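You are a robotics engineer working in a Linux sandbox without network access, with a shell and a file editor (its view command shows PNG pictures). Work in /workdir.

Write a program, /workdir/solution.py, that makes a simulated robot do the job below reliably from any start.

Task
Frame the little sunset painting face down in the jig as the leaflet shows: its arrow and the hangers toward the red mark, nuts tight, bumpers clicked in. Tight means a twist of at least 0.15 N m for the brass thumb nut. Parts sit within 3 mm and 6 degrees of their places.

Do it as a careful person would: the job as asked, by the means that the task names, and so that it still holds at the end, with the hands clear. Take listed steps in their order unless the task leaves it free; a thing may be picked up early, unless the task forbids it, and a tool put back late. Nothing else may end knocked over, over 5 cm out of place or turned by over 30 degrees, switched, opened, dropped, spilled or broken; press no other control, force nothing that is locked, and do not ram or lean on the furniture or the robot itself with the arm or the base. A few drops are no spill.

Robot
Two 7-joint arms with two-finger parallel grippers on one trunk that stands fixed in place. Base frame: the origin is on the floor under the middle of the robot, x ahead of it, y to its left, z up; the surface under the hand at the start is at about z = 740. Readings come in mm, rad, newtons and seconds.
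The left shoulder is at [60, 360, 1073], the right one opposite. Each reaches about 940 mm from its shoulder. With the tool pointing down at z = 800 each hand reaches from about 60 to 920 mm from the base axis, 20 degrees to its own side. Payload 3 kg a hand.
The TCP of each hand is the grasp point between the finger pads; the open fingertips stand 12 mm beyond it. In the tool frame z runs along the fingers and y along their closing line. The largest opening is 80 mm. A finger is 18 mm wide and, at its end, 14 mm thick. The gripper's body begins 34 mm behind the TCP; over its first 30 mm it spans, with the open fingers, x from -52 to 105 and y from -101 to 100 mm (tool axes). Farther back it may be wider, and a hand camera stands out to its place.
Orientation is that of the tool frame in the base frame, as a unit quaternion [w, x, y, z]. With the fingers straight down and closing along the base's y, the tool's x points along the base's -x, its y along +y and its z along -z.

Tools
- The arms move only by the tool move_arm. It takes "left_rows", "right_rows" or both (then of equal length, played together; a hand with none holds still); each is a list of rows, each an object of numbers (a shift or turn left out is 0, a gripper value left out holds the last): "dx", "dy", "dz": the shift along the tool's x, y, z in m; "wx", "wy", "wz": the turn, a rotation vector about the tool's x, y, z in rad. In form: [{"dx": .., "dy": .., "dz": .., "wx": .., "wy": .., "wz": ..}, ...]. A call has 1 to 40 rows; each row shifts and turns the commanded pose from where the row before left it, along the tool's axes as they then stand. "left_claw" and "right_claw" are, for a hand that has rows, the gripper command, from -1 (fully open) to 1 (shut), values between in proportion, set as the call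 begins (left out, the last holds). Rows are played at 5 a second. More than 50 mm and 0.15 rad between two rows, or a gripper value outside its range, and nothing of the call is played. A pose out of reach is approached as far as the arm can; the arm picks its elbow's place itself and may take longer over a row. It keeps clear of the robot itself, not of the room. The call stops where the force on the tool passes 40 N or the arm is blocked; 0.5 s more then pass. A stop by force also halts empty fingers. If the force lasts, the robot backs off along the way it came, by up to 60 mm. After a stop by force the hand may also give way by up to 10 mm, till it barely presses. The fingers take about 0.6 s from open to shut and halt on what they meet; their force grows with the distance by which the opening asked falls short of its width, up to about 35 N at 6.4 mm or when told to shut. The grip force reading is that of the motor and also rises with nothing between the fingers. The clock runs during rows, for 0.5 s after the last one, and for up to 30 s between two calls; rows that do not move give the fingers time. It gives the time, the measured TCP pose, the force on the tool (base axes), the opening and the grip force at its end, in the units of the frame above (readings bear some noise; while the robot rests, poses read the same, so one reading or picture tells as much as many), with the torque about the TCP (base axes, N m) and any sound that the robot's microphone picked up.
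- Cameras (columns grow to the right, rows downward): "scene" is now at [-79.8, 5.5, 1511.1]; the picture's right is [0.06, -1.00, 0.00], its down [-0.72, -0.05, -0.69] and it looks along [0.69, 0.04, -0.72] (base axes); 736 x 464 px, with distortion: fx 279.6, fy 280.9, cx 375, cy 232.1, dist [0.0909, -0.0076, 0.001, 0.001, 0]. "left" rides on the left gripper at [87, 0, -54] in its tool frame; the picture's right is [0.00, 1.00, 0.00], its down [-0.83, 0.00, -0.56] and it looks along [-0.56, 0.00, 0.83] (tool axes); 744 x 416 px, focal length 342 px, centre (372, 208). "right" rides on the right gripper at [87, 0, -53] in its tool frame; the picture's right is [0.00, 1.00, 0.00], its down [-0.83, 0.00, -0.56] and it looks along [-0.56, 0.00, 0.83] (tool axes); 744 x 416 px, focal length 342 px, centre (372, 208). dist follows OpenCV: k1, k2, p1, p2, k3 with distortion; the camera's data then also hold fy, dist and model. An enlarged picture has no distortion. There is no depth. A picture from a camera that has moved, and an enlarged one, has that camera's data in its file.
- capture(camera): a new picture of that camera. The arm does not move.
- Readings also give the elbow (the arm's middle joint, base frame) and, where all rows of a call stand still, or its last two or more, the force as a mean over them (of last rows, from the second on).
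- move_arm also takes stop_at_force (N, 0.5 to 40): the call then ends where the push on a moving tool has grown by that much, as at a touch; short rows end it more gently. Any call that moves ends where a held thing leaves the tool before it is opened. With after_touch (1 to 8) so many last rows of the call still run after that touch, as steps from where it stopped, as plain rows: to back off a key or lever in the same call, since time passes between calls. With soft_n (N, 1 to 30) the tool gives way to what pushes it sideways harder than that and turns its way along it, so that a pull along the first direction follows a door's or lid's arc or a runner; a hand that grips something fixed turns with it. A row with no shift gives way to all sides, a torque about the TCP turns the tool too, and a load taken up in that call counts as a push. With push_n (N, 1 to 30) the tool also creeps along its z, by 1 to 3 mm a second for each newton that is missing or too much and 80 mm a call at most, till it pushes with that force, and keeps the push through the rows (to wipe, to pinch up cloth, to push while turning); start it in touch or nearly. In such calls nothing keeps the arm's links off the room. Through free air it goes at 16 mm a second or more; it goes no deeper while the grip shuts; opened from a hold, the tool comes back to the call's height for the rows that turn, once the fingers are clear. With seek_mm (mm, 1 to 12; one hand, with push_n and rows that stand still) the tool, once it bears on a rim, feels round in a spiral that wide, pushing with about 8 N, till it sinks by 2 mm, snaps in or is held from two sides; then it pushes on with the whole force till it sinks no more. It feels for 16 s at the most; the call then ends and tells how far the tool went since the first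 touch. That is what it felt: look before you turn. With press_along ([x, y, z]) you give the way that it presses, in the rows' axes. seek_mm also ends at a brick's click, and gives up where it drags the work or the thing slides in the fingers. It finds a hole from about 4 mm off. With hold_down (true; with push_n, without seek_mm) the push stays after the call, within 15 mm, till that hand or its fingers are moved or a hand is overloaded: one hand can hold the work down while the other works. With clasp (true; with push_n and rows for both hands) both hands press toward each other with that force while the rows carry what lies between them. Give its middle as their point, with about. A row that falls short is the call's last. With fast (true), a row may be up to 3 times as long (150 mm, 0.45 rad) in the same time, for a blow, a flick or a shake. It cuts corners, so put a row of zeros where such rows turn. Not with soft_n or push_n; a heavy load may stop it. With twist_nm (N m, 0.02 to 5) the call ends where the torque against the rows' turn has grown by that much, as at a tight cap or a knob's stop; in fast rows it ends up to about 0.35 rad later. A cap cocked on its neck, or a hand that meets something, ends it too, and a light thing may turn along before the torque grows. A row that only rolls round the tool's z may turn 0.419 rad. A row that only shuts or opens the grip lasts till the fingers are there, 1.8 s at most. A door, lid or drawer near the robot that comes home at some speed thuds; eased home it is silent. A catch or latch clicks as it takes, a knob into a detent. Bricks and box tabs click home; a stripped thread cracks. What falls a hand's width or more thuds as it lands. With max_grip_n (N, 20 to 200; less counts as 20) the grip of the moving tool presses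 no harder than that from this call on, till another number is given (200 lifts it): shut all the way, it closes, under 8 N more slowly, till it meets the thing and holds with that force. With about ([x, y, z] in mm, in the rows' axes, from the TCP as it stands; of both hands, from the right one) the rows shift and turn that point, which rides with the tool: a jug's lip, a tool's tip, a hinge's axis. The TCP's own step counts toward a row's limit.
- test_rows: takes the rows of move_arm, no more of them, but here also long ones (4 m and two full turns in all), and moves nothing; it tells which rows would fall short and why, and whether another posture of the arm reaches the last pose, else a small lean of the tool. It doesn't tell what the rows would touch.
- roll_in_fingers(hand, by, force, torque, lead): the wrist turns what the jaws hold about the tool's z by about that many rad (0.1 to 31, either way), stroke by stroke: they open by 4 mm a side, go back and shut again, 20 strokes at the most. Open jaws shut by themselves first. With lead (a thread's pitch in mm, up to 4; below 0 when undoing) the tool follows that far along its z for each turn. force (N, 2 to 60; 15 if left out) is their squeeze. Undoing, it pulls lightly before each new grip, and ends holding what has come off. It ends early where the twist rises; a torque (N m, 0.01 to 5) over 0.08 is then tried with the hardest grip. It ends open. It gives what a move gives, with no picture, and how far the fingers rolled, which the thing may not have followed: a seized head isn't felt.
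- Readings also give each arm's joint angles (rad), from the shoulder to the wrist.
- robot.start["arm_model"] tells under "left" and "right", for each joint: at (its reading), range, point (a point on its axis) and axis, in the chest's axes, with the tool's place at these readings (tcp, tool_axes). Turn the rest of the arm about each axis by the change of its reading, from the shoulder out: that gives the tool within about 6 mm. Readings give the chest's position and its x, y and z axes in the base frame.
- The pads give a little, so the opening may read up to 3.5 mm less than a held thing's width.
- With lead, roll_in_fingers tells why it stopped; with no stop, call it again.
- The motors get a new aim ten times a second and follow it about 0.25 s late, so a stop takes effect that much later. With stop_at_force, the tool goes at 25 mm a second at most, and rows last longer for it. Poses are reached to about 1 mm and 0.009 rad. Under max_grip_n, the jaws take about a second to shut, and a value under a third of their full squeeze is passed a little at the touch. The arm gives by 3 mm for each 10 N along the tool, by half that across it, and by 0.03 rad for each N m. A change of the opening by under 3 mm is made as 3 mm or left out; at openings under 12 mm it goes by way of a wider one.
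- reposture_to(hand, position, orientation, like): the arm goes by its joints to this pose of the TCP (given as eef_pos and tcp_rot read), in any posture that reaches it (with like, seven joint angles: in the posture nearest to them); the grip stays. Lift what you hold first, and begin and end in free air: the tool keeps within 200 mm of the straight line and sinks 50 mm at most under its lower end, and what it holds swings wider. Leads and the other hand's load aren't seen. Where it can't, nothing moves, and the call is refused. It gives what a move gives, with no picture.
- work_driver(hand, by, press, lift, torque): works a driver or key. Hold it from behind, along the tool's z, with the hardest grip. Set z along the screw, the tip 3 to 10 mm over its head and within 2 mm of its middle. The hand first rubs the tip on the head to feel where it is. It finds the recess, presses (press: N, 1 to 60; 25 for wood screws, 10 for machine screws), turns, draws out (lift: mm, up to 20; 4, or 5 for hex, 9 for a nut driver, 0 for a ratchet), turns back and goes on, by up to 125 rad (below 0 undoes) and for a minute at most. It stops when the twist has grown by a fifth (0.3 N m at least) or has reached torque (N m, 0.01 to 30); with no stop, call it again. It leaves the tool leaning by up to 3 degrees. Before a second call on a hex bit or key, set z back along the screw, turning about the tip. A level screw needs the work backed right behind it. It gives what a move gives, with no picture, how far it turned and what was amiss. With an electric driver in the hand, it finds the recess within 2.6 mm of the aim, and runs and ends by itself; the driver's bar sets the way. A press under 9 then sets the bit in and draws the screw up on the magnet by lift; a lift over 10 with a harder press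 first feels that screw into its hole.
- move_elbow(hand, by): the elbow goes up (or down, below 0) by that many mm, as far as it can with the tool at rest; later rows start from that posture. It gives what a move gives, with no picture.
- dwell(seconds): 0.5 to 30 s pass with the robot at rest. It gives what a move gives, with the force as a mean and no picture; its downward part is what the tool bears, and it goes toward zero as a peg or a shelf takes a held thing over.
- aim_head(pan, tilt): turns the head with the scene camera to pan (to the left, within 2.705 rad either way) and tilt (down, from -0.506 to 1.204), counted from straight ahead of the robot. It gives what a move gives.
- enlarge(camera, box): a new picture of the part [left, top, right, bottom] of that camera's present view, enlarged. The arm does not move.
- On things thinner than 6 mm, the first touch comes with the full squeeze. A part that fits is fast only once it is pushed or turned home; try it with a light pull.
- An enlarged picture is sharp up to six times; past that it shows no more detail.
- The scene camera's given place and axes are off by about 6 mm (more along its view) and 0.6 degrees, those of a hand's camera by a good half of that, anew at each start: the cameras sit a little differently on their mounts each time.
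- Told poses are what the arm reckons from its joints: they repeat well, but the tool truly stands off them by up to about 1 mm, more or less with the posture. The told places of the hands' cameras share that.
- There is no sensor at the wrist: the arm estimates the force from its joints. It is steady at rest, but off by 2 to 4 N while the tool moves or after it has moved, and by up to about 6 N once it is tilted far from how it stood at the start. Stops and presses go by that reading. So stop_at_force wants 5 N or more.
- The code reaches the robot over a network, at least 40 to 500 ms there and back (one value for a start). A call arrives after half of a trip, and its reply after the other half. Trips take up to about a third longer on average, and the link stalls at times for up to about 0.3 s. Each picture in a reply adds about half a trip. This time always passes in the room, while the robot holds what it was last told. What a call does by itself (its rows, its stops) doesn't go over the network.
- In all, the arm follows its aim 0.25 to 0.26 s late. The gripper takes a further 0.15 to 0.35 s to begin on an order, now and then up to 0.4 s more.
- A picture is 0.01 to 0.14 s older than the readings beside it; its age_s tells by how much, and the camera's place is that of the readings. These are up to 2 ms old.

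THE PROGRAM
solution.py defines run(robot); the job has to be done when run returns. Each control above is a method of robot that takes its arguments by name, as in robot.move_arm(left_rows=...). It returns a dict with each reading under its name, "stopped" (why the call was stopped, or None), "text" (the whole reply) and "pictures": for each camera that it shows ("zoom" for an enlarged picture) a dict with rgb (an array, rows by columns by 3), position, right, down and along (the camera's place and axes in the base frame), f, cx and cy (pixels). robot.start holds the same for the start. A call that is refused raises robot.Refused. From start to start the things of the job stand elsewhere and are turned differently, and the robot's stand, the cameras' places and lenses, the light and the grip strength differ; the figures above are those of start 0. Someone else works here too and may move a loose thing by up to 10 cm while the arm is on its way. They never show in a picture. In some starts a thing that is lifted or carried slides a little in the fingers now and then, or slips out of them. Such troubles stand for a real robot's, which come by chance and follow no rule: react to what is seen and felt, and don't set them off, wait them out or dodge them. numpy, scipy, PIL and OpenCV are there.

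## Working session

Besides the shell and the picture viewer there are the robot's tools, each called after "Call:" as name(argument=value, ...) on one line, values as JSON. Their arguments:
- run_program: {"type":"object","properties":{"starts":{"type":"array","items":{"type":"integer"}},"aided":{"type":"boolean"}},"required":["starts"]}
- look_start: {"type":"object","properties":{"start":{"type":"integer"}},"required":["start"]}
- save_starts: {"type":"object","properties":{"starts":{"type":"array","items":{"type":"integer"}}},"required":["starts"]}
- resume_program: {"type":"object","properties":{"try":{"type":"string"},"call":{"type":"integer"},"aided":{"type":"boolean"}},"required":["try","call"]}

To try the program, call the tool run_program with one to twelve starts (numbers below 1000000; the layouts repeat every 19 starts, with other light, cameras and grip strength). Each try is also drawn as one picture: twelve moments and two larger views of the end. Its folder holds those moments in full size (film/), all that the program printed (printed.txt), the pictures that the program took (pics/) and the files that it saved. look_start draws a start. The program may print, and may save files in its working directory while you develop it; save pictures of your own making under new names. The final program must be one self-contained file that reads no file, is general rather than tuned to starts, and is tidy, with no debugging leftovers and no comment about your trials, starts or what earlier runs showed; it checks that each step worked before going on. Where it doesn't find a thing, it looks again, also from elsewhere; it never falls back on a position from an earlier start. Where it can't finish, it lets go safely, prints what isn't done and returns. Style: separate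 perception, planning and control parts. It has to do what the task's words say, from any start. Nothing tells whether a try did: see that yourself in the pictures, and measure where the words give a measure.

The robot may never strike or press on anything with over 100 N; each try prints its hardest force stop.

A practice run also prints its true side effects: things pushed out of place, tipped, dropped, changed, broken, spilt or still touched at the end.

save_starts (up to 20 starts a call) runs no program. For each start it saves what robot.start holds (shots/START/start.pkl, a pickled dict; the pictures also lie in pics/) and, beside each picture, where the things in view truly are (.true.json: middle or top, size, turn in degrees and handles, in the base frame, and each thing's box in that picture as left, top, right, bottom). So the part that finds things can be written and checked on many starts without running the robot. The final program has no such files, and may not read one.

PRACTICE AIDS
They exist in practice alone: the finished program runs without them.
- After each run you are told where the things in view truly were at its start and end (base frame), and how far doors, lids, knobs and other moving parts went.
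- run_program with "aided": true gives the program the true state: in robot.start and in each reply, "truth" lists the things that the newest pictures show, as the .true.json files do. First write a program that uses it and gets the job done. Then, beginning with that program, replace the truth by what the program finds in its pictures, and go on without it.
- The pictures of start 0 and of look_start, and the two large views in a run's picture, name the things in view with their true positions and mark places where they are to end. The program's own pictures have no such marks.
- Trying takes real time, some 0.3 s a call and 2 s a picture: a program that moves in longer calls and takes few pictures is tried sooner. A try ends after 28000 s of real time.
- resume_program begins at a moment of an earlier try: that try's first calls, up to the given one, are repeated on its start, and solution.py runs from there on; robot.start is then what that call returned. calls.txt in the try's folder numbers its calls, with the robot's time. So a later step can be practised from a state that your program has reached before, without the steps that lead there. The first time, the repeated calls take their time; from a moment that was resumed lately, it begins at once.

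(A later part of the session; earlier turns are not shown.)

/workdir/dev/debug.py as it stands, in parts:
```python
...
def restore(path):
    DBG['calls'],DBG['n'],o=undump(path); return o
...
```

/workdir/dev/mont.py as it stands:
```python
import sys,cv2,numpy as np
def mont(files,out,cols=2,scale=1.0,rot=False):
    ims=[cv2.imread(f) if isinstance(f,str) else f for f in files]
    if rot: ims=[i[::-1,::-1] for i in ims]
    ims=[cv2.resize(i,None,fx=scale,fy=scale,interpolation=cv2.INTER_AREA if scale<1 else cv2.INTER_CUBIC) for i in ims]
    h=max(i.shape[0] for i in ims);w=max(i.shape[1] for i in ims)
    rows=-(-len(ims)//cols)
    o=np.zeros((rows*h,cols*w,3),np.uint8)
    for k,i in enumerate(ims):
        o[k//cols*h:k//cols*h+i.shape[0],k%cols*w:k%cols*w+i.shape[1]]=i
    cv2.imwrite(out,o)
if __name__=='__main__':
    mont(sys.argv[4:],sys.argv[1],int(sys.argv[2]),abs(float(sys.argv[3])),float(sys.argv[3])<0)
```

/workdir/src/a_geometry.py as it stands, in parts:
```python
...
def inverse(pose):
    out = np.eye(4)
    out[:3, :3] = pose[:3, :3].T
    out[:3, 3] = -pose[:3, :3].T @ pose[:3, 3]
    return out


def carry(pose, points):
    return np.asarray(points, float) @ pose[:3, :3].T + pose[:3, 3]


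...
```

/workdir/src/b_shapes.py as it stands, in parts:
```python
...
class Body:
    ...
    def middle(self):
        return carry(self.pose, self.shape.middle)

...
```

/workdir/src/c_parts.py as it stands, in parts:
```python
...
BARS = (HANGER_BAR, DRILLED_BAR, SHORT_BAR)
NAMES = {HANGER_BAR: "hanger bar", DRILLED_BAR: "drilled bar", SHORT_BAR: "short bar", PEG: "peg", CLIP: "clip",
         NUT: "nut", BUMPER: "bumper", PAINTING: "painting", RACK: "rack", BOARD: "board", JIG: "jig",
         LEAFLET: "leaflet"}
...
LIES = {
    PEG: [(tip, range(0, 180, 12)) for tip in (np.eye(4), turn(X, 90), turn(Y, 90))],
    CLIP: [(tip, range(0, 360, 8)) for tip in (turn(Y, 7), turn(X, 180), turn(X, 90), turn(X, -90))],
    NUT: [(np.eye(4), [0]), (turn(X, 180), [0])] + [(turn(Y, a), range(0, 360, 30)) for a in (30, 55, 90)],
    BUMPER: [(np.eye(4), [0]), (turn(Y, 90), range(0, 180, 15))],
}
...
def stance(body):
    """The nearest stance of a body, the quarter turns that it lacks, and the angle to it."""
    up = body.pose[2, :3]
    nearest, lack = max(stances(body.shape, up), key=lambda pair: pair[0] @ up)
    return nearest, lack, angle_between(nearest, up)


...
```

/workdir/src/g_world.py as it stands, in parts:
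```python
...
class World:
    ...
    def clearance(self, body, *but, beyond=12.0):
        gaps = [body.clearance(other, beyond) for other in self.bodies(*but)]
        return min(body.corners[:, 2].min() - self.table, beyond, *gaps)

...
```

```bash
cd /workdir; cat src/i_arm.py src/j_crew.py src/k_look.py
```

```text
# =============================================================================
# Control: the robot and its arms.
# =============================================================================

class Link:
    """The robot with its newest readings."""

    def __init__(self, robot):
        self.robot = robot
        self.readings = dict(robot.start)
        self.sounds = []

    def call(self, control, **arguments):
        reply = getattr(self.robot, control)(**arguments)
        self.readings.update(reply)
        self.sounds += [reply["heard"]] if reply.get("heard") else []
        return reply


class Arm:
    """One arm with its gripper and camera."""

    ROW_MM, ROW_DEGREES = 45.0, 8.0
    STICKING = np.array([1, 1, 1, 1, 4, 4, 5]) * 1e-3  # about how far each joint lags by friction, in rad
    settled = False

    def __init__(self, link, side):
        self.link, self.side = link, side
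        start = link.readings
        self.chain = Chain(start["arm_model"][side], from_axes(*start["chest axes"], start["chest position"]))
        self.mount = Mount()
        self.lens = start["pictures"][side]
        self.bias = np.zeros(3)  # from the told place of the tool to where its camera finds it
        self.aim = self.pose     # the pose last commanded
        self.load = None         # the thing held, with its pose in the tool's frame
        self.parked = False

    def reading(self, name):
        return np.array(self.link.readings[f"{self.side}_{name}"])

    @property
    def pose(self):
        pose = shift(*self.reading("eef_pos") + self.bias)
        pose[:3, :3] = Rotation.from_quat(np.roll(self.reading("tcp_rot"), -1)).as_matrix()
        return pose

    @property
    def joints(self):
        return self.reading("joint angles")

    @property
    def opening(self):
        return float(self.reading("grip_width"))

    @property
    def force(self):
        return self.reading("wrist_force")

    @property
    def twist(self):
        """The torque against a clockwise turn of the tool when it points down."""
        return float(self.reading("ft_torque")[2])

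    def rows_through(self, poses, step):
        rows, last = [], self.aim
        for pose in poses:
            whole = step_of(inverse(last) @ pose)
            count = max(1, math.ceil(max(np.linalg.norm(whole[:3]) / step,
                                         math.degrees(np.linalg.norm(whole[3:])) / self.ROW_DEGREES) - 1e-6))
            stops = [last @ nudge(whole * k / count) for k in range(count + 1)]
            rows += [step_of(inverse(a) @ b) for a, b in zip(stops, stops[1:])]
            last = pose
        names, scales = ("dx", "dy", "dz", "wx", "wy", "wz"), (1e-3,) * 3 + (1,) * 3
        return [dict(zip(names, (row * scales).tolist())) for row in rows]

    def move(self, *poses, step=ROW_MM, opening=None, rest=0, **options):
        """Goes straight through poses and stands still for some rows. Returns why it was stopped, or None."""
        rows = self.rows_through(poses, step) + [{"dz": 0.0}] * rest
        if opening is not None:
            options[f"{self.side}_claw"] = float(np.clip(1 - opening / 40, -1, 1))
        stopped = None
        while rows and not stopped:
            stopped = self.link.call("move_arm", **{f"{self.side}_rows": rows[:40]}, **options)["stopped"]
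            rows = rows[40:]
        self.aim = poses[-1] if poses else self.aim
        if stopped or "push_n" in options or distance(self.aim, self.pose) > 6 or angle_apart(self.aim, self.pose) > 3:
            self.aim = self.pose
        self.check_hold(stopped)
        return stopped

    def check_hold(self, stopped):
        """Notices when the load has left the fingers."""
        if self.load and stopped:
            self.link.call("dwell", seconds=1.0)
        if self.load and self.opening < 2.5:
            lost, self.load = Body(self.load.shape, self.pose @ self.load.pose), None
            raise Setback(f"the {NAMES[lost.shape]} slipped out of the fingers", lost.middle)

    def correct_load(self, height):
        """Takes note that the load hangs higher than thought, as a touch has shown."""
        self.load.pose = inverse(self.pose) @ raised(self.pose @ self.load.pose, np.clip(height, -4, 4))

    def let_go(self, spare=8.0):
        """Opens the fingers a little. Returns the body that they held."""
        body, self.load = Body(self.load.shape, self.pose @ self.load.pose), None
        self.move(rest=1, opening=self.opening + 1 + spare)
        return body

    def swing_to(self, joints, pose=None, splits=2):
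        """Goes to a posture, in several legs if the robot refuses to in one. Returns whether it got there."""
        pose = self.chain.forward(joints)[0][0] if pose is None else pose
        quaternion = np.roll(Rotation.from_matrix(pose[:3, :3]).as_quat(), 1)
        try:
            reply = self.link.call("reposture_to", hand=self.side, position=(pose[:3, 3] - self.bias).tolist(),
                                   orientation=quaternion.tolist(), like=joints.tolist())
        except self.link.robot.Refused:
            return (splits > 0 and self.swing_to((self.joints + joints) / 2, None, splits - 1)
                    and self.swing_to(joints, pose, splits - 1))
        self.aim, self.settled = self.pose, False
        self.check_hold(reply["stopped"])
        return not reply["stopped"] and distance(self.aim, pose) < 10

    def settle(self, pose, within=0.25, rounds=4):
        """Goes to a pose as exactly as it can. A dying wiggle frees the joints from their friction."""
        _, points, axes = self.chain.forward(self.joints)
        slopes = np.c_[np.cross(axes[0], self.pose[:3, 3] - points[0]) / 300, axes[0]].T
        swings = np.array(list(itertools.product((-1, 1), repeat=7))) * self.STICKING
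        own = swings @ (np.linalg.pinv(slopes) @ slopes)
        twist = slopes @ own[np.argmax(np.min(np.abs(own) / self.STICKING, axis=1))]
        twist = (twist.reshape(2, 3) * [[300], [1]] @ pose[:3, :3]).ravel()
        aim = pose @ inverse(self.pose) @ self.aim if self.settled else pose
        for _ in range(rounds):
            self.move(aim, *(aim @ nudge(twist * 2.5 * (-0.8) ** k) for k in range(10)), aim, rest=1)
            error = step_of(inverse(self.pose) @ pose)
            if np.linalg.norm((pose[:3, :3] @ error[:3])[:2]) < within and np.linalg.norm(error[3:]) < within / 50:
                break
            aim = self.aim @ nudge(error * (1, 1, 1, 0.6, 0.6, 0.6))
        self.settled = True

    def lower(self, depth, **options):
        """Goes straight down from where the tool was last told to be."""
        return self.move(raised(self.aim, -depth), **options)

    def roll(self, angle, step=0.4, rest=0, **options):
        """Turns the tool about its z by an angle in rad. Returns why it was stopped, or None."""
        count = max(1, math.ceil(abs(angle) / step))
        rows = [{"wz": angle / count}] * count + [{"wz": 0.0}] * rest
        stopped = self.link.call("move_arm", **{f"{self.side}_rows": rows}, **options)["stopped"]
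        self.aim = self.pose if stopped else self.aim @ turn(Z, math.degrees(angle))
        return stopped

    def roll_room(self):
        """How far the wrist can roll backward and forward, in rad."""
        sense = np.sign(self.chain.forward(self.joints)[2][0, 6] @ self.pose[:3, 2])
        return np.sort(sense * (self.chain.limits[6] - self.joints[6]))

    def feel_down(self, level):
        """Goes down to a height in short stages. Returns whether it got there without meeting anything."""
        while self.pose[2, 3] > level + 0.7:
            stopped = self.lower(min(2.5, self.pose[2, 3] - level), step=1.5, rest=1)
            if stopped or self.pose[2, 3] - self.aim[2, 3] > 2.2:
                return False
        return True

    def press(self, force, rest=3, **options):
        """Creeps straight down till the tool pushes with a force."""
        return self.move(rest=rest, push_n=force, press_along=(-self.pose[2, :3]).tolist(), **options)

    def look(self, points=None, margin=0.0):
        """A picture from the hand's camera: all of it, or enlarged to show points with a margin in mm."""
        if points is None:
            picture = self.link.call("capture", camera=self.side)["pictures"][self.side]
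        else:
            picture = self.link.call("enlarge", camera=self.side, box=self.box(points, margin))["pictures"]["zoom"]
        view = View(picture, self.mount, self.opening)
        change = view.tool[:3, 3] - self.pose[:3, 3]
        self.bias, self.aim = self.bias + change, shift(*change) @ self.aim
        return view

    def box(self, points, margin):
        size = np.array(self.lens["rgb"].shape[1::-1], float)
        local = carry(inverse(self.pose @ inverse(self.mount.tool) @ self.mount.correction), points)
        scale = self.lens["f"] / np.maximum(local[:, 2:], 20)
        pixels = local[:, :2] * scale + (self.lens["cx"], self.lens["cy"])
        low, high = np.clip([(pixels - margin * scale).min(0), (pixels + margin * scale).max(0)], 0, size)
        half = size * np.clip(np.max((high - low) / size), 1 / 6, 1) / 2
        middle = np.clip((low + high) / 2, half, size - half)
        return np.clip([middle - half, middle + half], 0, size).ravel().tolist()


class Crew:
    """Both arms, and how they get about over the table."""

    CRUISE = 135.0  # the tool's height over the table between two places

    def __init__(self, robot):
        self.link = Link(robot)
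        self.arms = self.left, self.right = [Arm(self.link, side) for side in ("left", "right")]
        self.world = None

    def other(self, arm):
        return self.right if arm is self.left else self.left

    def cruising(self, pose):
        """The pose over this one at the height for travel."""
        return pose if self.world is None else raised(pose, max(0.0, self.world.table + self.CRUISE - pose[2, 3]))

    def rise(self, arm):
        if distance(self.cruising(arm.pose), arm.pose) > 10:
            arm.move(self.cruising(arm.pose))

    def park(self, arm):
        if not arm.parked:
            self.swing(arm, shift(*arm.chain.points[0] * (1, 1.45, 1) + (270, 0, -20)) @ DOWN)
            arm.parked = True

    def travel(self, arm, pose, alone=True):
        """Takes the tool to the travel height over a pose, in the posture that suits that pose."""
        if alone:
            self.park(self.other(arm))
        arm.parked = False
        self.swing(arm, pose)

    def swing(self, arm, pose):
        target = self.cruising(pose)
        joints, strain = arm.chain.solve([pose, target])
        followed, reached = arm.chain.follow(target[None], joints[0], rounds=12)
        joints = followed[0] if reached[0] and np.isfinite(strain[0]) else joints[1]
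        if distance(arm.pose, target) < 1 and angle_apart(arm.pose, target) < 1:
            return
        self.rise(arm)
        if self.free_swing(arm, joints) and arm.swing_to(joints, target):
            return
        for wrist in (arm.joints[6], joints[6]):
            arm.swing_to(np.r_[(arm.joints[0] + joints[0]) / 2, -0.15, 0, 2.2, 0, 0.8, wrist])
        if not arm.swing_to(joints, target):
            raise Setback(f"the {arm.side} arm does not get where it should")

    def free_swing(self, arm, joints):
        """Whether the hand and its load stay clear of everything while the joints run to these angles."""
        if self.world is None:
            return True
        riders = [Body(PALM, np.eye(4)), Body(finger_shape(round(arm.opening)), np.eye(4))]
        riders += [arm.load] if arm.load else []
        tools = arm.chain.forward(np.linspace(arm.joints, joints, 16))[0]
        gaps = [min(self.world.clearance(Body(rider.shape, tool @ rider.pose), beyond=25) for rider in riders)
                for tool in tools]
        return min(gaps) >= min(gaps[0], gaps[-1], 25) - 3

    def view_of(self, arms, target, span, ways):
        """Takes one of the arms to look at a target. Returns the arm, or None if neither can."""
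        arm, tool = plan_sight(self.world, arms, target, span, ways)
        if arm:
            self.travel(arm, tool)
            arm.move(tool, rest=2)
        return arm


# =============================================================================
# Control: looking about.
# =============================================================================

def spot_jig(crew):
    """Looks for the jig from one place after another. Returns the view that shows it."""
    height = 750.0
    for arm, x, y, span, yaw in ((crew.left, 600, 100, 470, 0), (crew.right, 550, -100, 470, 0),
                                 (crew.left, 650, 250, 420, 180), (crew.right, 650, -250, 420, 180),
                                 (crew.left, 500, 400, 420, 0), (crew.right, 500, -400, 420, 0)):
        if crew.view_of([arm], (x, y, height), span, [(yaw, lean, abs(lean - 15) / 10) for lean in range(-25, 36, 10)]):
            view = arm.look()
            jig = find_jig(view, height)
            if jig:
                crew.world = World(jig)
                return view
    raise Setback("the jig is nowhere to be seen")


def survey(crew):
    """Finds the jig, calibrates both cameras on it, and finds the other things."""
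    tops, slants, fingers = [], [spot_jig(crew)], []
    world, jig = crew.world, crew.world.jig
    crew.view_of([crew.left], carry(jig.pose, (310, 0, 50)), 420, slanting(0, 45))
    behind = crew.left.look()
    for arm, rows, sides in ((crew.left, (60, 400), ((-90, 35), (-25, 45))),
                             (crew.right, (-180, -420), ((90, 40), (25, 45)))):
        for x, y, yaw in ((-80, rows[0], 0), (-80, rows[1], 0), (100, rows[1], 180), (100, rows[0], 180)):
            if crew.view_of([arm], carry(jig.pose, (x, y, -7)), 330, from_above(yaw)):
                tops.append(arm.look())
        fingers.append(arm.look(carry(arm.pose, box_corners((-9, 9), (-56, 56), (-8, 11)))))
        for yaw, lean in sides:
            if crew.view_of([arm], jig.pose[:3, 3], 290, slanting(yaw, lean)):
                slants.append(arm.look())
    jig.pose = calibrate(jig, tops + slants).body.pose
    for view in fingers:
        calibrate_fingers(view)
    world.fixtures.append(find_leaflet(behind, jig))
    take_stock(world, tops + slants, world.about_jig)
    world.top = np.vstack([body.corners for body in world.bodies() if body.shape is not LEAFLET])
    settle_doubts(crew, LIES)


def take_stock(world, views, wanted):
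    """Brings what is known of the loose things up to date at the places that are wanted."""
    for part in [part for part in world.loose if wanted(part.middle)]:
        screens = world.screens(part)
        showing = views_of(part.middle + 0.3 * Z * np.ptp(part.corners[:, 2]), views, screens)
        prior = Prior(part.pose, (2, 2, 1), (2, 2, 4))
        if not part.certain or showing and fit(part, showing, (2, 1.5, 1), prior, screens).support < 0.45:
            world.loose.remove(part)
    painting = world.missing(PAINTING) and find_painting(views, world.table)
    if painting:
        rack = set_down(RACK, turn(Z, heading(painting.pose[:3, 0])), (*painting.pose[:2, 3], world.table))
        world.fixtures = [body for body in world.fixtures if body.shape is not RACK] + [rack]
        world.loose.append(Part(PAINTING, painting.pose))
    if not any(body.shape is BOARD for body in world.fixtures):
        world.fixtures += filter(None, [find_board(views, world.table, [world.jig, *world.screens()])])
    if any(world.missing(shape) for shape in BARS):
        for match in find_bars(views, world.table, [body for body in world.bodies() if body.shape is not LEAFLET]):
            if world.missing(match.body.shape) > 0:
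                world.loose.append(Part(match.body.shape, match.body.pose, max(match.support, 0.6)))
    if any(world.missing(shape) > 0 for shape in LIES):
        for match in find_small(views, world.bodies(), world.table, wanted):
            world.loose.append(Part(match.body.shape, match.body.pose, match.support,
                                    views_of(match.body.middle - 6 * Z, views, world.screens(), 3)))


def rescan(crew, point, radius=165.0, yaws=(0, 180)):
    """Looks over the surroundings of a point again, from two sides."""
    world, views = crew.world, []
    point = np.r_[point[:2], ground_under(point, world.bodies(), world.table)]
    for yaw in yaws:
        arm = crew.view_of(crew.arms, point, 140 + 1.15 * radius, from_above(yaw))
        if arm:
            arm.move(rest=1, opening=80)
            views.append(arm.look(point[None], radius + 20))
            show("rescan", views[-1])
    take_stock(world, views, lambda spot: np.linalg.norm((spot - point)[:2]) < radius)
    world.adopt()


def settle_doubts(crew, shapes):
    """Looks closely at what might be missing parts of these kinds."""
    world = crew.world
    while True:
        doubts = [part for part in world.loose if not part.certain and part.shape in shapes and world.missing(part.shape) > 0]
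        if not doubts:
            return
        point = max(doubts, key=lambda part: part.support).middle
        rescan(crew, point, 30.0)
        world.loose = [part for part in world.loose if part.certain or np.linalg.norm((part.middle - point)[:2]) > 30]


def search(crew, shape):
    """Looks for a missing part over the whole work place, and again from other sides. Returns whether one turned up."""
    world, missing = crew.world, crew.world.missing(shape)
    settle_doubts(crew, [shape])
    points = [carry(world.jig.pose, (x, y, 0)) for y in (-200, 0, -400, 200, 420) for x in (-90, 110)]
    for yaws, point in itertools.product(((40, 220), (-70, 110)), points):
        if world.missing(shape) < missing:
            break
        rescan(crew, point, 160.0, yaws)
        settle_doubts(crew, [shape])
    return world.missing(shape) < missing


def examine(world, arm, part, thorough=False):
    """Looks closely at a loose part and brings its pose up to date."""
    view = arm.look(part.corners, 20 if thorough else 14)
    earlier = part.views if stance(part)[2] > 3 else []
    match = refit([view, *earlier], part, world.bodies(part), world.table, thorough)
    note("examine", view, match, part.pose)
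    if match.support < 0.5:
        world.loose.remove(part)
        raise Setback(f"the {NAMES[part.shape]} is not where it was", part.middle)
    part.pose, part.support, part.views = match.body.pose, max(match.support, 0.6), [view, *earlier[:2]]


def check_load(arm, view):
    """Finds how the held part truly sits in the fingers."""
    guess = Body(arm.load.shape, view.tool @ arm.load.pose)
    tilt = 0.1 if guess.shape in ROUND else 1.0
    prior = Prior(guess.pose, (1.5, 0.1, 0.02), (0.1, tilt, 0.5), view.tool[:3, :3])
    match = fit(guess, [view], (2, 1.5, 1, 0.7, 0.5, 0.4), prior, play=0.01)
    note("load", view, match, guess.pose)
    arm.load = Body(guess.shape, inverse(view.tool) @ alike(match.body, guess.pose))


def sight_hosts(world, view, place, screens):
    """Brings the bars round a place up to date, as they show from this posture of the arm."""
    for host in world.hosts(place):
        match = sighted(view, host, [*screens, *world.screens(host)])
        note("sighted", view, match, host.pose)
        host.pose = match.body.pose


def sight_part(world, arm, place, height=0.0):
    """Looks at the part in a place, which should stand about so high over it. Returns how high it does."""
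    body = world.built.pop(place)
    world.fast.discard(place)
    view = arm.look(body.corners, 22)
    sight_hosts(world, view, place, [body])
    guess = Body(body.shape, alike(Body(body.shape, raised(world.goal(place), height)), body.pose))
    play, about = (0.3, (0.5, 0.5, 2)) if body.shape in PROUD else (1.0, (1, 1, 4))
    matches = [sighted(view, Body(body.shape, raised(guess.pose, more)), world.screens(), (play, play, 3), about)
               for more in ((0, 3, 6) if body.shape in PROUD else (0,))]
    match = max(matches, key=lambda match: match.merit)
    note("seated", view, match, guess.pose)
    if match.support < 0.45 or not world.sits(match.body, place):
        raise Setback(f"the {NAMES[body.shape]} is not in its place", guess.middle)
    world.built[place] = match.body
    return match.body.pose[2, 3] - world.goal(place)[2, 3]
```

```bash
cd /workdir; cat src/l_skills.py src/m_job.py; cat dev/debug.py dev/off.py dev/build.sh
```

```text
# =============================================================================
# Control: taking parts, putting them down and building them in.
# =============================================================================

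def take(crew, plan):
    """Picks a part up and lifts it clear. Returns False if it lies otherwise than planned for."""
    world, arm, part, grip = crew.world, plan.arm, plan.part, plan.grip
    planned = part.pose
    crew.travel(arm, part.pose @ grip.tool)
    arm.move(rest=1, opening=plan.opening)
    examine(world, arm, part, thorough=True)
    if (distance(part.pose, planned) > 6 or angle_apart(part.pose, planned) > 12
            or not world.admits(raised(part.pose @ grip.tool, 0.5), plan.opening, part)):
        return False
    arm.move(raised(part.pose @ grip.tool, 40), rest=2)
    examine(world, arm, part)
    tool = part.pose @ grip.tool
    drop = tool[2, 3] - arm.pose[2, 3]
    aim = raised(arm.aim, drop) @ inverse(raised(arm.pose, drop)) @ tool
    if arm.move(raised(aim, 25), aim, step=10, stop_at_force=12) and distance(arm.pose, tool) > 2.5:
        raise Setback(f"something is in the way of the {NAMES[part.shape]}", part.middle)
    offset = (inverse(arm.pose) @ tool)[:3, 3] * (1, 0, 1)
    arm.move(rest=1, opening=0)
    say("closed", arm.opening, grip.width, offset)
    if abs(arm.opening + 1.2 - grip.width) > 3:
        arm.move(rest=1, opening=plan.opening)
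        raise Setback(f"the fingers missed the {NAMES[part.shape]}", part.middle)
    world.loose.remove(part)
    arm.load = Body(part.shape, shift(*offset) @ inverse(grip.tool))
    arm.lower(-40, step=20, rest=1)
    check_load(arm, arm.look(carry(arm.pose, arm.load.corners), 6))
    return True


def put_down(crew, plan):
    """Sets the load down at a free spot, and looks how it has come to lie."""
    world, arm, part = crew.world, plan.arm, plan.part
    tool = plan.goal @ plan.grip.tool
    crew.travel(arm, tool)
    arm.move(raised(tool, 25))
    arm.move(tool, step=5, stop_at_force=12, rest=1)
    body = arm.let_go(10)
    part.pose, part.views = laid_flat(body, ground_under(body.middle, world.bodies(), world.table)).pose, []
    world.loose.append(part)
    arm.move(raised(arm.aim, 40), raised(placed(swing(tool[:3, 2], -Z) @ tool, tool[:3, 3]), 90), rest=2)
    examine(world, arm, part, thorough=True)


def hover(crew, plan, height):
    """Holds the load over its place and looks at both. Returns the tool's pose for that place."""
    world, arm = crew.world, plan.arm
    spin = inverse(world.goal(plan.place)) @ plan.goal
    arm.move(raised(plan.goal, height) @ inverse(arm.load.pose), rest=2)
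    corners = arm.load.shape.corners
    view = arm.look(np.vstack([carry(arm.pose @ arm.load.pose, corners), carry(raised(plan.goal, 6), corners)]), 14)
    check_load(arm, view)
    sight_hosts(world, view, plan.place, [Body(arm.load.shape, view.tool @ arm.load.pose)])
    plan.goal = world.goal(plan.place) @ spin
    return plan.goal @ inverse(arm.load.pose)


TIGHT = 0.17  # N m that a nut has to show, a little more than is asked
# For each kind of part, heights over its place: where it meets the rim, where it is surely in, where it is let go.
ENTRIES = {PEG: (13.0, 9.0, 7.0), PAINTING: (16.4, 12.0, -0.5), CLIP: (20.0, 14.5, 1.0),
           NUT: (14.3, 9.5, 6.5), BUMPER: (HOLE_DEPTH, 4.5, 3.0)}


def enter(crew, plan):
    """Brings the load into its pocket or hole, or onto its stud."""
    arm, shape = plan.arm, plan.part.shape
    rim, inside, release = ENTRIES[shape]
    crew.travel(arm, plan.goal @ inverse(arm.load.pose))
    for attempt in range(5):
        tool = hover(crew, plan, rim + 15)
        arm.move(raised(tool, rim + 4))
        arm.settle(raised(tool, rim + 3))
        e0 = step_of(inverse(plan.goal) @ arm.pose @ arm.load.pose) * K
        entered = arm.feel_down(tool[2, 3] + inside)
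        touched = arm.pose[2, 3] - tool[2, 3]
        say("enter", entered, e0[[0, 1, 5]], touched, arm.force[2])
        if not entered and attempt >= (2 if shape is PEG else 0):
            arm.press(6, seek_mm=3)
            entered = arm.pose[2, 3] - tool[2, 3] < inside + 1.5
            say("seek", entered, step_of(inverse(plan.goal) @ arm.pose @ arm.load.pose) * K)
        if entered:
            arm.feel_down(tool[2, 3] + release)
            return
        arm.correct_load(rim - touched)
    raise Setback(f"the {NAMES[shape]} does not go into its place")


def clicks_home(arm):
    """Presses harder and harder till there is a snap. Returns whether there was one."""
    arm.link.sounds.clear()
    for force in (14, 21, 28):
        arm.press(force, rest=8)
        say("press", force, arm.force[2], arm.pose[2, 3], *arm.link.sounds)
        if any("snap" in sound or "click" in sound for sound in arm.link.sounds):
            return True
    return False


def seat(crew, plan):
    """Builds in a part other than a bar, and looks whether it is in its place."""
    world, arm, place, shape = crew.world, plan.arm, plan.place, plan.part.shape
    enter(crew, plan)
    clicked = shape is BUMPER and clicks_home(arm)
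    if shape is BUMPER:
        arm.lower(-2)
    arm.let_go()
    world.built[place] = Body(shape, plan.goal)
    arm.lower(-60 if shape is PAINTING else -35, step=12, rest=2)
    height = sight_part(world, arm, place, 2.0 * (shape is NUT))
    say("seated", height)
    if clicked or shape is PEG and height < 1.2:
        world.fast.add(place)


def seat_bar(crew, plan):
    """Lays a bar into the jig and slides it against the blocks."""
    world, arm, shape = crew.world, plan.arm, plan.part.shape

    def jig_shift(view, bar):
        """How the jig seems displaced from this posture of the arm."""
        return sighted(view, world.jig, [bar, *world.bodies(world.jig)]).body.pose @ inverse(world.jig.pose)

    crew.travel(arm, plan.goal @ inverse(arm.load.pose))
    for _ in range(3):
        arm.move(raised(plan.goal, 35) @ inverse(arm.load.pose), rest=2)
        view = arm.look()
        check_load(arm, view)
        tool = jig_shift(view, Body(shape, view.tool @ arm.load.pose)) @ plan.goal @ inverse(arm.load.pose)
        arm.move(raised(tool, 25))
        arm.settle(raised(tool, 24))
        arm.lower(arm.pose[2, 3] - tool[2, 3] + 1.5, step=3, stop_at_force=12)
        height = arm.pose[2, 3] - tool[2, 3]
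        say("down", height, arm.force)
        if height < 2.0:
            break
        arm.correct_load(-height)
    else:
        raise Setback(f"the {NAMES[shape]} does not go down into the jig")
    arm.move(shift(*-2 * plan.goal[:3, 1]) @ arm.aim, step=1, rest=1)
    arm.let_go(10)
    arm.lower(-45, step=15, rest=2)
    view = arm.look()
    local = jig_shift(view, Body(shape, plan.goal))
    match = sighted(view, Body(shape, local @ plan.goal), world.bodies(), about=(0.02, 0.02, 1))
    note("seated", view, match, local @ plan.goal)
    pose = inverse(local) @ match.body.pose
    say("result", match.support, step_of(inverse(plan.goal) @ pose) * K)
    if match.support < 0.5:
        raise Setback(f"the {NAMES[shape]} is not in its place", plan.goal[:3, 3])
    if distance(pose, plan.goal) < 1.6 and angle_apart(pose, plan.goal) < 1:
        world.built[plan.place] = Body(shape, pose)
    else:
        world.loose.append(Part(shape, pose))


def carry_out(crew, plan):
    """Takes a part where a plan says. If it does not go in there, it goes back where it lay."""
    plan.part.failures += 1
    if take(crew, plan):
        try:
            (put_down if plan.place is None else seat_bar if plan.part.shape in BARS else seat)(crew, plan)
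        except Setback:
            if plan.arm.load:
                plan.goal = plan.part.pose
                put_down(crew, plan)
            raise
    plan.part.failures -= 1


def press_home(crew, place):
    """Presses on a peg or a bumper with the tips of the shut fingers."""
    world, body = crew.world, crew.world.built[place]
    arm, tool = plan_upright(world, crew.arms, body.middle + (body.shape.high[2] + FINGER_TIP) * Z, 0, body)
    crew.travel(arm, tool)
    arm.move(raised(tool, 30), opening=0)
    arm.move(raised(tool, 3), step=10)
    clicked = clicks_home(arm)
    arm.lower(-35, step=12)
    arm.move(rest=2, opening=40)
    if sight_part(world, arm, place) > 1.5 and not clicked:
        raise Setback(f"the {NAMES[body.shape]} does not go home")
    world.fast.add(place)


def square_clip(crew, side):
    """Turns a clip square to its bar, by shutting the fingers on its long end."""
    world, place = crew.world, ("clip", side)
    tools = [world.goal(place) @ grip.tool for grip in grips_from_above((21, 0, 1.5), (0, 180), 14)]
    costs = np.array([arm.chain.solve(tools)[1] for arm in crew.arms]) + [angle_between(tool[:3, 2], -Z) for tool in tools]
    a, t = np.unravel_index(costs.argmin(), costs.shape)
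    arm, tool = crew.arms[a], tools[t]
    crew.travel(arm, tool)
    arm.move(raised(tool, 25), opening=26)
    arm.move(tool, step=8, stop_at_force=12)
    arm.move(rest=1, opening=0)
    arm.move(rest=1, opening=26)
    arm.lower(-35, step=12)


def tighten(crew, place):
    """Runs a nut down its stud stroke by stroke, and turns on till it holds the twist asked for."""
    world, nut, wide = crew.world, crew.world.built[place], 33.0
    grip = (3.5 + FINGER_TIP) * Z
    arm, tool = plan_upright(world, crew.arms, nut.pose[:3, 3] + grip, wide, nut)

    def come_over():
        crew.travel(arm, tool)
        arm.move(raised(tool, 35), opening=wide, rest=2)
        return sight_part(world, arm, place, nut.pose[2, 3] - world.goal(place)[2, 3] - 2)

    def take_hold(height):
        arm.roll(arm.roll_room()[0] + 0.35)
        point = world.goal(place)[:3, 3] + grip + max(height, 0) * Z
        arm.move(placed(swing(arm.aim[:3, 2], -Z) @ arm.aim, point), step=12)
        arm.move(rest=1, opening=0)
        if abs(arm.opening - 20) > 3:
            raise Setback("the fingers missed the nut", point)

    height = come_over()
    clip = sighted(arm.look(nut.corners, 30), world.built["clip", place[1]], [nut], (1, 1, 0.02), (0.02, 0.02, 5))
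    say("clip", clip.support, angle_apart(clip.body.pose, world.goal(("clip", place[1]))), "nut", height)
    if height > 1.5 and abs(heading((inverse(world.goal(("clip", place[1]))) @ clip.body.pose)[:3, 0])) > 3:
        square_clip(crew, place[1])
        height = come_over()
    for _ in range(math.ceil(max(height, 0) / 0.65) + 2):
        take_hold(height)
        stopped = arm.roll(5.2, twist_nm=0.22)
        arm.move(rest=1, opening=wide)
        height -= 0.65
        if stopped and height < 2:
            break
    take_hold(0)
    twists = []
    for _ in range(14):
        arm.roll(0.1, rest=2)
        twists.append(arm.twist)
    arm.move(rest=1, opening=wide)
    arm.lower(-35, step=12, rest=2)
    height = sight_part(world, arm, place, -1)
    say("tight", height, max(twists), np.mean(twists))
    if height > 1.5 or max(twists) < TIGHT:
        raise Setback("the nut is not tight yet")
    world.fast.add(place)


def sight_painting(world, arm, painting):
    """Brings the pose of the painting on its rack up to date."""
    view = arm.look()
    match = fit(painting, [view], (4, 3, 2, 1.5, 1), lying(painting.pose, 0.1), world.screens(painting))
    note("hook", view, match, painting.pose)
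    say("painting", match.support)
    if match.support < 0.4:
        world.loose.remove(painting)
        raise Setback("the painting is not where it was", painting.middle)
    painting.pose = match.body.pose


def hook_painting(crew, arm, painting, aside):
    """Lifts the painting off its rack by its end."""
    world = crew.world
    crew.travel(arm, raised(hook_path(painting, aside)[0], 60))
    arm.move(rest=1, opening=80)
    for height in (40, 0):
        arm.move(raised(hook_path(painting, aside)[0], height), step=20, rest=2)
        sight_painting(world, arm, painting)
    path = hook_path(painting, aside)
    if arm.move(*path[:3], step=6, rest=1, stop_at_force=12):
        arm.move(path[1], path[0], step=10)
        raise Setback("something is in the way under the painting", painting.middle)
    arm.move(*path[3:], step=8)
    arm.move(rest=2, opening=0)
    if abs(arm.opening - PAINTING_THICKNESS) > 3:
        arm.move(rest=1, opening=80)
        arm.move(*path[::-1], step=8)
        raise Setback("the fingers missed the painting", painting.middle)
    world.loose.remove(painting)
    arm.load = Body(PAINTING, placed(np.round(inverse(path[-1]) @ painting.pose), (0, 8, 80)))
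    arm.load.pose[0, 3] = (inverse(path[-1]) @ painting.pose)[0, 3]
    arm.lower(-120, step=20, rest=1)
    check_load(arm, arm.look())


def hand_over(crew, giver):
    """Turns the painting over and passes it to the other hand. Returns the grip of that hand."""
    taker = crew.other(giver)
    pose, grip = plan_handover(crew.world, giver, taker)
    crew.swing(giver, pose)
    offered = Body(PAINTING, giver.pose @ giver.load.pose)
    crew.travel(taker, offered.pose @ grip.tool @ shift(z=-100), alone=False)
    taker.move(rest=1, opening=40)
    for back in (45, 0):
        view = taker.look()
        match = fit(offered, [view], (6, 4, 3, 2, 1.5, 1, 0.7), Prior(offered.pose, (5, 5, 5), (3, 3, 3)))
        note("offer", view, match, offered.pose)
        say("offer", match.support, step_of(inverse(offered.pose) @ match.body.pose) * K)
        giver.check_hold(None)
        offered = match.body
        taker.move(offered.pose @ grip.tool @ shift(z=-back), step=15, rest=2)
    offset = (inverse(taker.pose) @ offered.pose @ grip.tool)[:3, 3] * (1, 0, 1)
    taker.move(rest=1, opening=0)
    if abs(taker.opening + 1 - CROSSBAR) > 3:
        taker.move(rest=1, opening=40)
        taker.move(taker.aim @ shift(z=-100))
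        return None
    taker.load = Body(PAINTING, shift(*offset) @ inverse(grip.tool))
    giver.let_go(35)
    giver.move(giver.aim @ shift(z=-120), step=25)
    check_load(taker, taker.look())
    return grip


# =============================================================================
# The job.
# =============================================================================

class Stuck(Exception):
    """The job cannot be taken any further."""


def frame_painting(crew, painting):
    """Takes the painting from its rack, turns it over and lays it into the frame."""
    world, place = crew.world, ("painting", 0)
    hook = plan_hook(world, crew.arms, painting)
    if hook is None:
        raise Setback("no finger gets under the painting", painting.middle)
    giver, aside, in_the_way = hook
    if in_the_way:
        return carry_out(crew, plan_clearing(world, crew.arms, in_the_way[0]))
    hook_painting(crew, giver, painting, aside)
    grip = next(filter(None, (hand_over(crew, giver) for _ in range(3))), None)
    if grip is None:
        raise Stuck("the other hand cannot take the painting")
    seat(crew, Plan(painting, crew.other(giver), grip, CROSSBAR, place, world.goal(place)))


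def advance(crew):
    """Does the next thing that is due. Returns False when nothing is left to do."""
    world, arms = crew.world, crew.arms
    for place, body in world.built.items():
        if body.shape in PROUD and place not in world.fast:
            (tighten if body.shape is NUT else press_home)(crew, place)
            return True
    if world.step() is None:
        return False
    shape, places = world.step()
    known = [part for part in world.loose if part.certain]
    parts = [part for part in known if part.shape is shape]
    strays = [part for part in known if part.shape in LIES and shape not in LIES and world.in_jig(part)]
    if strays:
        carry_out(crew, plan_clearing(world, arms, strays[0]))
    elif not parts:
        if not search(crew, shape):
            raise Stuck(f"no {NAMES[shape]} is to be found")
    elif shape is PAINTING and not upright(parts[0]):
        frame_painting(crew, parts[0])
    else:
        carry_out(crew, plan_for(world, arms, parts, places))
    return True


def build(crew):
    """Goes through the leaflet. After a setback it looks again, and goes on from what it finds."""
    setbacks, point = 0, None
    for _ in range(150):
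        try:
            if point is not None:
                point, around = None, point
                rescan(crew, around)
            if not advance(crew):
                return
            stage(crew)
        except Setback as setback:
            print(f"Setback: {setback}.")
            setbacks, point = setbacks + 1, setback.point
            if setbacks > 25:
                raise Stuck(setback) from setback
    raise Stuck("it takes too many moves")


def withdraw(crew):
    """Sets down whatever is still held, and takes both hands clear."""
    for arm in crew.arms:
        with contextlib.suppress(Setback, crew.link.robot.Refused):
            if arm.load:
                arm.lower(arm.pose[2, 3] - crew.world.table, step=5, stop_at_force=10)
                arm.let_go(30)
            crew.park(arm)


def undone(world):
    """What the job still lacks."""
    lacks = [(shape, place, world is not None and place in world.built) for shape, places in STEPS for place in places]
    return [f"{NAMES[shape]} not {'fast' if built else 'in place'}" for shape, place, built in lacks
            if not built or shape in PROUD and place not in world.fast]


def run(robot):
    crew = Crew(robot)
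    try:
        survey(crew)
        build(crew)
    except (Setback, Stuck, robot.Refused) as reason:
        print(f"Stopped: {reason}.")
    finally:
        withdraw(crew)
    lacks = undone(crew.world)
    print("Not done: " + ", ".join(lacks) + "." if lacks else "The painting is framed.")
# ---- development harness (not part of the final program) ----
import pickle,time,io,os,glob
np.set_printoptions(linewidth=200,precision=2,suppress=True)
K=np.array([1,1,1,57.3,57.3,57.3])
def ps(T): return f"{T[:3,3].round(2)} {Rotation.from_matrix(T[:3,:3]).as_euler('ZYX',degrees=True).round(1)}"
SH={v:k for k,v in NAMES.items()}
DBG=dict(calls=0,n=0,t0=time.time())
class _P(pickle.Pickler):
    def persistent_id(s,o):
        if isinstance(o,Shape) and o in NAMES: return ('s',NAMES[o])
        if o is DBG.get('robot'): return ('r','')
        if isinstance(o,type) and o.__module__==__name__: return ('c',o.__name__)
class _U(pickle.Unpickler):
    def persistent_load(s,p): return SH[p[1]] if p[0]=='s' else DBG.get('robot') if p[0]=='r' else globals()[p[1]]
def _vstate(v): d={k:x for k,x in v.__dict__.items() if k!='image'}; d['rgb']=cv2.imencode('.png',v.rgb.astype(np.uint8))[1]; return d
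def _vset(v,d): v.__dict__.update(d); v.rgb=cv2.imdecode(d['rgb'],1).astype(np.float32); v.image=cv2.GaussianBlur(v.rgb,(0,0),0.7)
View.__getstate__=_vstate; View.__setstate__=_vset
def dump(o,name):
    with open(name,'wb') as f: _P(f).dump(o)
def undump(name): return _U(open(name,'rb')).load()
def checkpoint(o,name): dump((DBG['calls'],DBG['n'],o),f"ck_{name}.pkl"); print(f"CHECKPOINT {name} call {DBG['calls']} t={DBG['link'].readings['time_s']} real={time.time()-DBG['t0']:.0f}")
def restore(path):
    DBG['calls'],DBG['n'],o=undump(path); return o
_call=Link.call
def _counted(s,control,**a):
    DBG['link']=s
    try: r=_call(s,control,**a)
    except s.robot.Refused as e: print('REFUSED',control,str(e)[:160]); raise
    DBG['calls']+=1; return r
Link.call=_counted
def draw(v,bodies,screens=(),gain=1.25):
    im=np.clip(255*(v.rgb[:,:,::-1]/255)**(1/gain),0,255).astype(np.uint8)
    for i,b in enumerate(bodies):
        for p in Trace(v,b,[o for o in list(bodies)+list(screens) if o is not b]).pixels:
            x,y=np.round(p).astype(int); im[y:y+2,x:x+2]=((255,60,0),(0,0,255),(0,200,0))[i%3]
    return np.ascontiguousarray(im[::-1,::-1])
def show(tag,v,*bodies):
    DBG['n']+=1; name=f"d{DBG['n']:03d}_{tag.replace(' ','_')}"; cv2.imwrite(name+'.jpg',draw(v,bodies),[1,90]); dump((v,bodies),name+'.pkl'); return name
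def resume(robot,path):
    DBG['robot']=robot; o=restore('/workdir/runs/'+path); crew=o if isinstance(o,Crew) else o.crew
    crew.link.readings.update(robot.start); DBG['link']=crew.link; return o
def say(*a): print(*[(x[:34] if isinstance(x,str) else x) for x in a])
def note(tag,v,m,ref):
    n=show(tag+'_'+NAMES[m.body.shape],v,m.body)
    if DBG.get('verbose',1): print(f"  {n} s={m.support:.2f}",step_of(inverse(ref)@m.body.pose)*K)
def stage(crew):
    w=crew.world; key=(len(w.built),len(w.fast))
    name={4:'bars',8:'pegs',9:'painting',13:'clips',17:'nuts'}.get(key[0])
    if name and not DBG.get('ck'+name) and all(p in w.fast for p,b in w.built.items() if b.shape in PROUD): DBG['ck'+name]=1; checkpoint(crew,name)
_carry_out=carry_out
def carry_out(crew,plan):
    print(f"[{DBG['calls']} d{DBG['n']}] {NAMES[plan.part.shape]} {plan.part.middle.round()} {plan.arm.side} lean {angle_between((plan.part.pose@plan.grip.tool)[:3,2],-Z):.0f} w{plan.grip.width:.0f} ->",plan.place or (plan.goal[:3,3].round(),round(stance(Body(plan.part.shape,plan.goal))[2])))
    _carry_out(crew,plan)
def stock(w): print(' '.join(f"{NAMES[p.shape][:2]}{p.support*100:.0f}"+(f"/{stance(p)[1]}.{stance(p)[2]:.0f}" if stance(p)[1] or stance(p)[2]>10 else '') for p in w.loose),'| missing',{NAMES[s]:w.missing(s) for s in KIT if w.missing(s)},[NAMES[b.shape][:2] for b in w.fixtures])
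_survey=survey
def survey(crew):
    DBG['robot']=crew.link.robot; _survey(crew); stock(crew.world); checkpoint(crew,'survey')
DBG['verbose']=0
import sys,glob
sys.path.insert(0,'/workdir/dev')
from mont import mont
for f in sorted(glob.glob('/workdir/src/[a-z]_*.py'))+['/workdir/dev/debug.py']: exec(compile(open(f).read(),f,'exec'),globals())
class _U(_U):
    def find_class(s,m,n): return globals()[n] if m in('<run_path>','__main__') else super().find_class(m,n)
def ld(pat): return undump(sorted(glob.glob('/workdir/runs/'+pat+'*.pkl'))[-1])
#!/bin/bash
# build.sh [extra files]: concatenates src parts (+ dev extras) into solution.py
cd /workdir; cat src/[a-z]_*.py "$@" > solution.py; python3 -c "import ast;ast.parse(open('solution.py').read())"; wc -l solution.py
```

```bash
cd /workdir; nproc; free -g; ls runs | tail -8; ls runs/032_start1; cat > /tmp/a.py <<'E'
exec(open('/workdir/dev/off.py').read())
for s in (0,1,3,4,5,7):
    crew=restore(f'/workdir/runs/032_start{s}/ck_survey.pkl'); w=crew.world
    bars=[p for p in w.loose if p.shape in BARS]
    print(s)
    for p in w.loose:
        if p.shape in LIES and (p.support<0.72):
            near=min(bars,key=lambda b:b.clearance(p,60))
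            print('  ',NAMES[p.shape],p.middle.round(),round(p.support,2),stance(p)[1:],NAMES[near.shape],round(near.clearance(p,60),1),carry(inverse(near.pose),p.middle).round())
E
python3 /tmp/a.py
```

```text
2
               total        used        free      shared  buff/cache   available
Mem:               3           0           3           0           0           3
Swap:              0           0           0
030_start2
031_start2
032_start0
032_start1
032_start3
032_start4
032_start5
032_start7
calls.txt
ck_survey.pkl
film
film.png
pics
printed.txt
solution.py
0
   clip [860.  90. 743.] 0.69 (0, 0.6342290162145068) short bar 60 [ 10. 640.   3.]
   clip [807.  -2. 744.] 0.67 (0, 2.815359307196159) short bar 60 [ 92. 709.   4.]
   clip [661. -86. 758.] 0.6 (0, 2.879973782321479) short bar 60 [258. 738.  18.]
   nut [542.  36. 745.] 0.64 (0, 5.905619552624801) short bar 60 [328. 582.   6.]
   nut [ 530. -125.  752.] 0.61 (0, 5.592390213291706) short bar 60 [394. 730.  13.]
   nut [ 858. -231.  745.] 0.71 (0, 5.960372108554849) short bar 60 [122. 941.   6.]
   clip [736. 773. 744.] 0.44 (1, 11.19072708190588) short bar 21.4 [-106.  -44.    4.]
   bumper [ 653. -168.  765.] 0.4 (1, 7.144946608009968) short bar 60 [293. 812.  26.]
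   peg [560. 788. 750.] 0.56 (1, 2.2430929268291653) short bar 60 [  54. -118.   11.]
   bumper [738. -67. 758.] 0.42 (1, 1.7546598501263224) short bar 60 [179. 747.  18.]
   bumper [542. 758. 747.] 0.49 (1, 7.118730538261027) short bar 60 [ 81. -96.   8.]
   bumper [669. 786. 747.] 0.46 (1, 7.687413676543967) short bar 60 [-47. -79.   8.]
1
   clip [495. -51. 746.] 0.71 (2, 1.9271004787040582) drilled bar 60 [ 55. 379.   6.]
   clip [432. -49. 743.] 0.72 (0, 0.5486313828306226) drilled bar 60 [119. 383.   3.]
   clip [603.  33. 756.] 0.69 (0, 0.583403617610618) drilled bar 60 [-45. 287.  16.]
   clip [587. 131. 755.] 0.66 (0, 1.9896968375161728) drilled bar 60 [-21. 190.  15.]
   nut [436.  36. 745.] 0.71 (0, 5.338202328910239) drilled bar 60 [121. 297.   5.]
   nut [ 638. -328.  746.] 0.7 (0, 7.474669983747536) drilled bar 60 [-111.  644.    6.]
   bumper [478. -99. 755.] 0.69 (1, 0.4363201584796037) drilled bar 60 [ 68. 429.  15.]
   nut [ 527. -328.  753.] 0.61 (0, 3.819357827321863) drilled bar 60 [  1. 653.  13.]
   clip [710. 670. 746.] 0.41 (1, 2.743722883930949) drilled bar 60 [ -98. -357.    6.]
   nut [461. 687. 751.] 0.6 (1, 0.7052117834456307) drilled bar 60 [ 151. -353.   11.]
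   bumper [627. 656. 747.] 0.46 (1, 7.6730773167545) short bar 51.9 [ 39. -65.   7.]
   bumper [595. 704. 746.] 0.43 (1, 1.317507986610759) drilled bar 60 [  19. -381.    6.]
3
   nut [ 467. -169.  753.] 0.64 (0, 4.030128481953493) drilled bar 60 [ -33. -469.   13.]
   nut [445. -65. 745.] 0.64 (0, 4.7560367576916205) drilled bar 60 [ -58. -365.    5.]
   clip [659. 667. 747.] 0.45 (1, 0.8099233169498162) drilled bar 60 [138. 372.   7.]
   clip [385. 671. 747.] 0.42 (1, 14.17318528182584) drilled bar 60 [-137.  369.    7.]
   bumper [ 705. -409.  747.] 0.42 (1, 2.9055849110196634) drilled bar 60 [ 212. -702.    6.]
   clip [470. 695. 747.] 0.41 (1, 0.9268216007572623) drilled bar 60 [-52. 396.   7.]
   peg [410. 688. 750.] 0.53 (1, 1.16184533019779) drilled bar 60 [-111.  387.   10.]
   bumper [ 782. -409.  746.] 0.44 (1, 3.4040060898330387) drilled bar 60 [ 289. -700.    6.]
   bumper [577. 654. 748.] 0.42 (1, 8.695763279727142) drilled bar 60 [ 56. 357.   8.]
   bumper [519. 684. 748.] 0.41 (1, 9.538746274115796) drilled bar 60 [ -3. 386.   8.]
4
   nut [ 352. -312.  753.] 0.65 (0, 4.062301053067863) short bar 60 [-117.  725.   12.]
   nut [ 338. -488.  749.] 0.64 (1, 1.4119965519408246) short bar 60 [-143.  899.    8.]
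   bumper [ 339. -352.  754.] 0.6 (1, 1.6716118929261603) short bar 60 [-114.  766.   13.]
   nut [362. 537. 752.] 0.62 (1, 0.411182213103651) short bar 60 [  64. -105.   12.]
   bumper [527. 505. 747.] 0.5 (1, 0.6563166957004379) short bar 60 [-104. -111.    7.]
   bumper [698. -62. 801.] 0.45 (0, 3.4111649410519003) short bar 60 [-398.  403.   60.]
   clip [336. 522. 747.] 0.42 (1, 11.385490692864227) short bar 57.6 [ 86. -85.   6.]
   bumper [471. 537. 745.] 0.43 (1, 9.255366257419144) short bar 60 [ -42. -129.    5.]
   clip [341.   3. 745.] 0.6 (0, 2.3443141127256273) short bar 60 [-35. 420.   5.]
5
   clip [643. -44. 755.] 0.71 (0, 1.3302065191906098) drilled bar 60 [  77. -282.   15.]
   clip [592. 102. 755.] 0.7 (0, 3.6518579757565437) drilled bar 60 [  20. -139.   15.]
   clip [ 557. -333.  754.] 0.71 (0, 9.369318742532004) drilled bar 60 [   6. -575.   15.]
   nut [ 616. -405.  744.] 0.69 (0, 3.394517343897347) drilled bar 60 [  68. -645.    5.]
   nut [ 583. -111.  745.] 0.66 (0, 8.750718220423698) drilled bar 60 [  20. -352.    5.]
   nut [721.  37. 745.] 0.65 (0, 6.976098602753438) drilled bar 60 [ 152. -198.    5.]
   nut [460. 639. 751.] 0.66 (1, 1.3951332817555342) drilled bar 60 [-138.  390.   11.]
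   bumper [626. 608. 746.] 0.49 (1, 1.233651570534491) drilled bar 60 [ 29. 367.   6.]
   bumper [689. 637. 746.] 0.49 (1, 3.8243066110049613) drilled bar 60 [ 90. 399.   7.]
   bumper [ 438. -372.  752.] 0.42 (1, 8.030832077555953) drilled bar 60 [-111. -621.   12.]
   bumper [445. 636. 748.] 0.49 (1, 9.751367034402493) drilled bar 60 [-153.  387.    9.]
   bumper [583. 637. 747.] 0.48 (1, 7.9776453573968125) drilled bar 60 [-16. 395.   7.]
7
   clip [574. 169. 755.] 0.7 (0, 0.4632724313646515) drilled bar 60 [  38. -174.   16.]
   clip [572. 119. 755.] 0.64 (0, 3.1130391589219513) drilled bar 60 [  36. -224.   15.]
   clip [407. -11. 747.] 0.56 (0, 6.447042472565127) drilled bar 60 [-130. -354.    7.]
   nut [585. -24. 745.] 0.7 (0, 10.80752276711829) drilled bar 60 [  49. -368.    5.]
   nut [467. -21. 750.] 0.62 (1, 1.2649249998393697) drilled bar 60 [ -69. -364.   10.]
   nut [ 510. -321.  744.] 0.64 (0, 7.253459398877888) drilled bar 60 [ -26. -664.    4.]
   bumper [ 416. -198.  754.] 0.62 (1, 5.083619217382038) drilled bar 60 [-120. -541.   14.]
   bumper [ 509. -265.  754.] 0.58 (1, 1.921437382784131) drilled bar 60 [ -27. -608.   15.]
   nut [412. 738. 751.] 0.64 (1, 0.8069037960616763) drilled bar 60 [-125.  395.   11.]
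   bumper [684. 739. 747.] 0.46 (1, 11.713194198588871) drilled bar 60 [148. 396.   8.]
   bumper [519. 722. 747.] 0.44 (1, 1.1491463332513203) drilled bar 60 [-18. 379.   7.]
```

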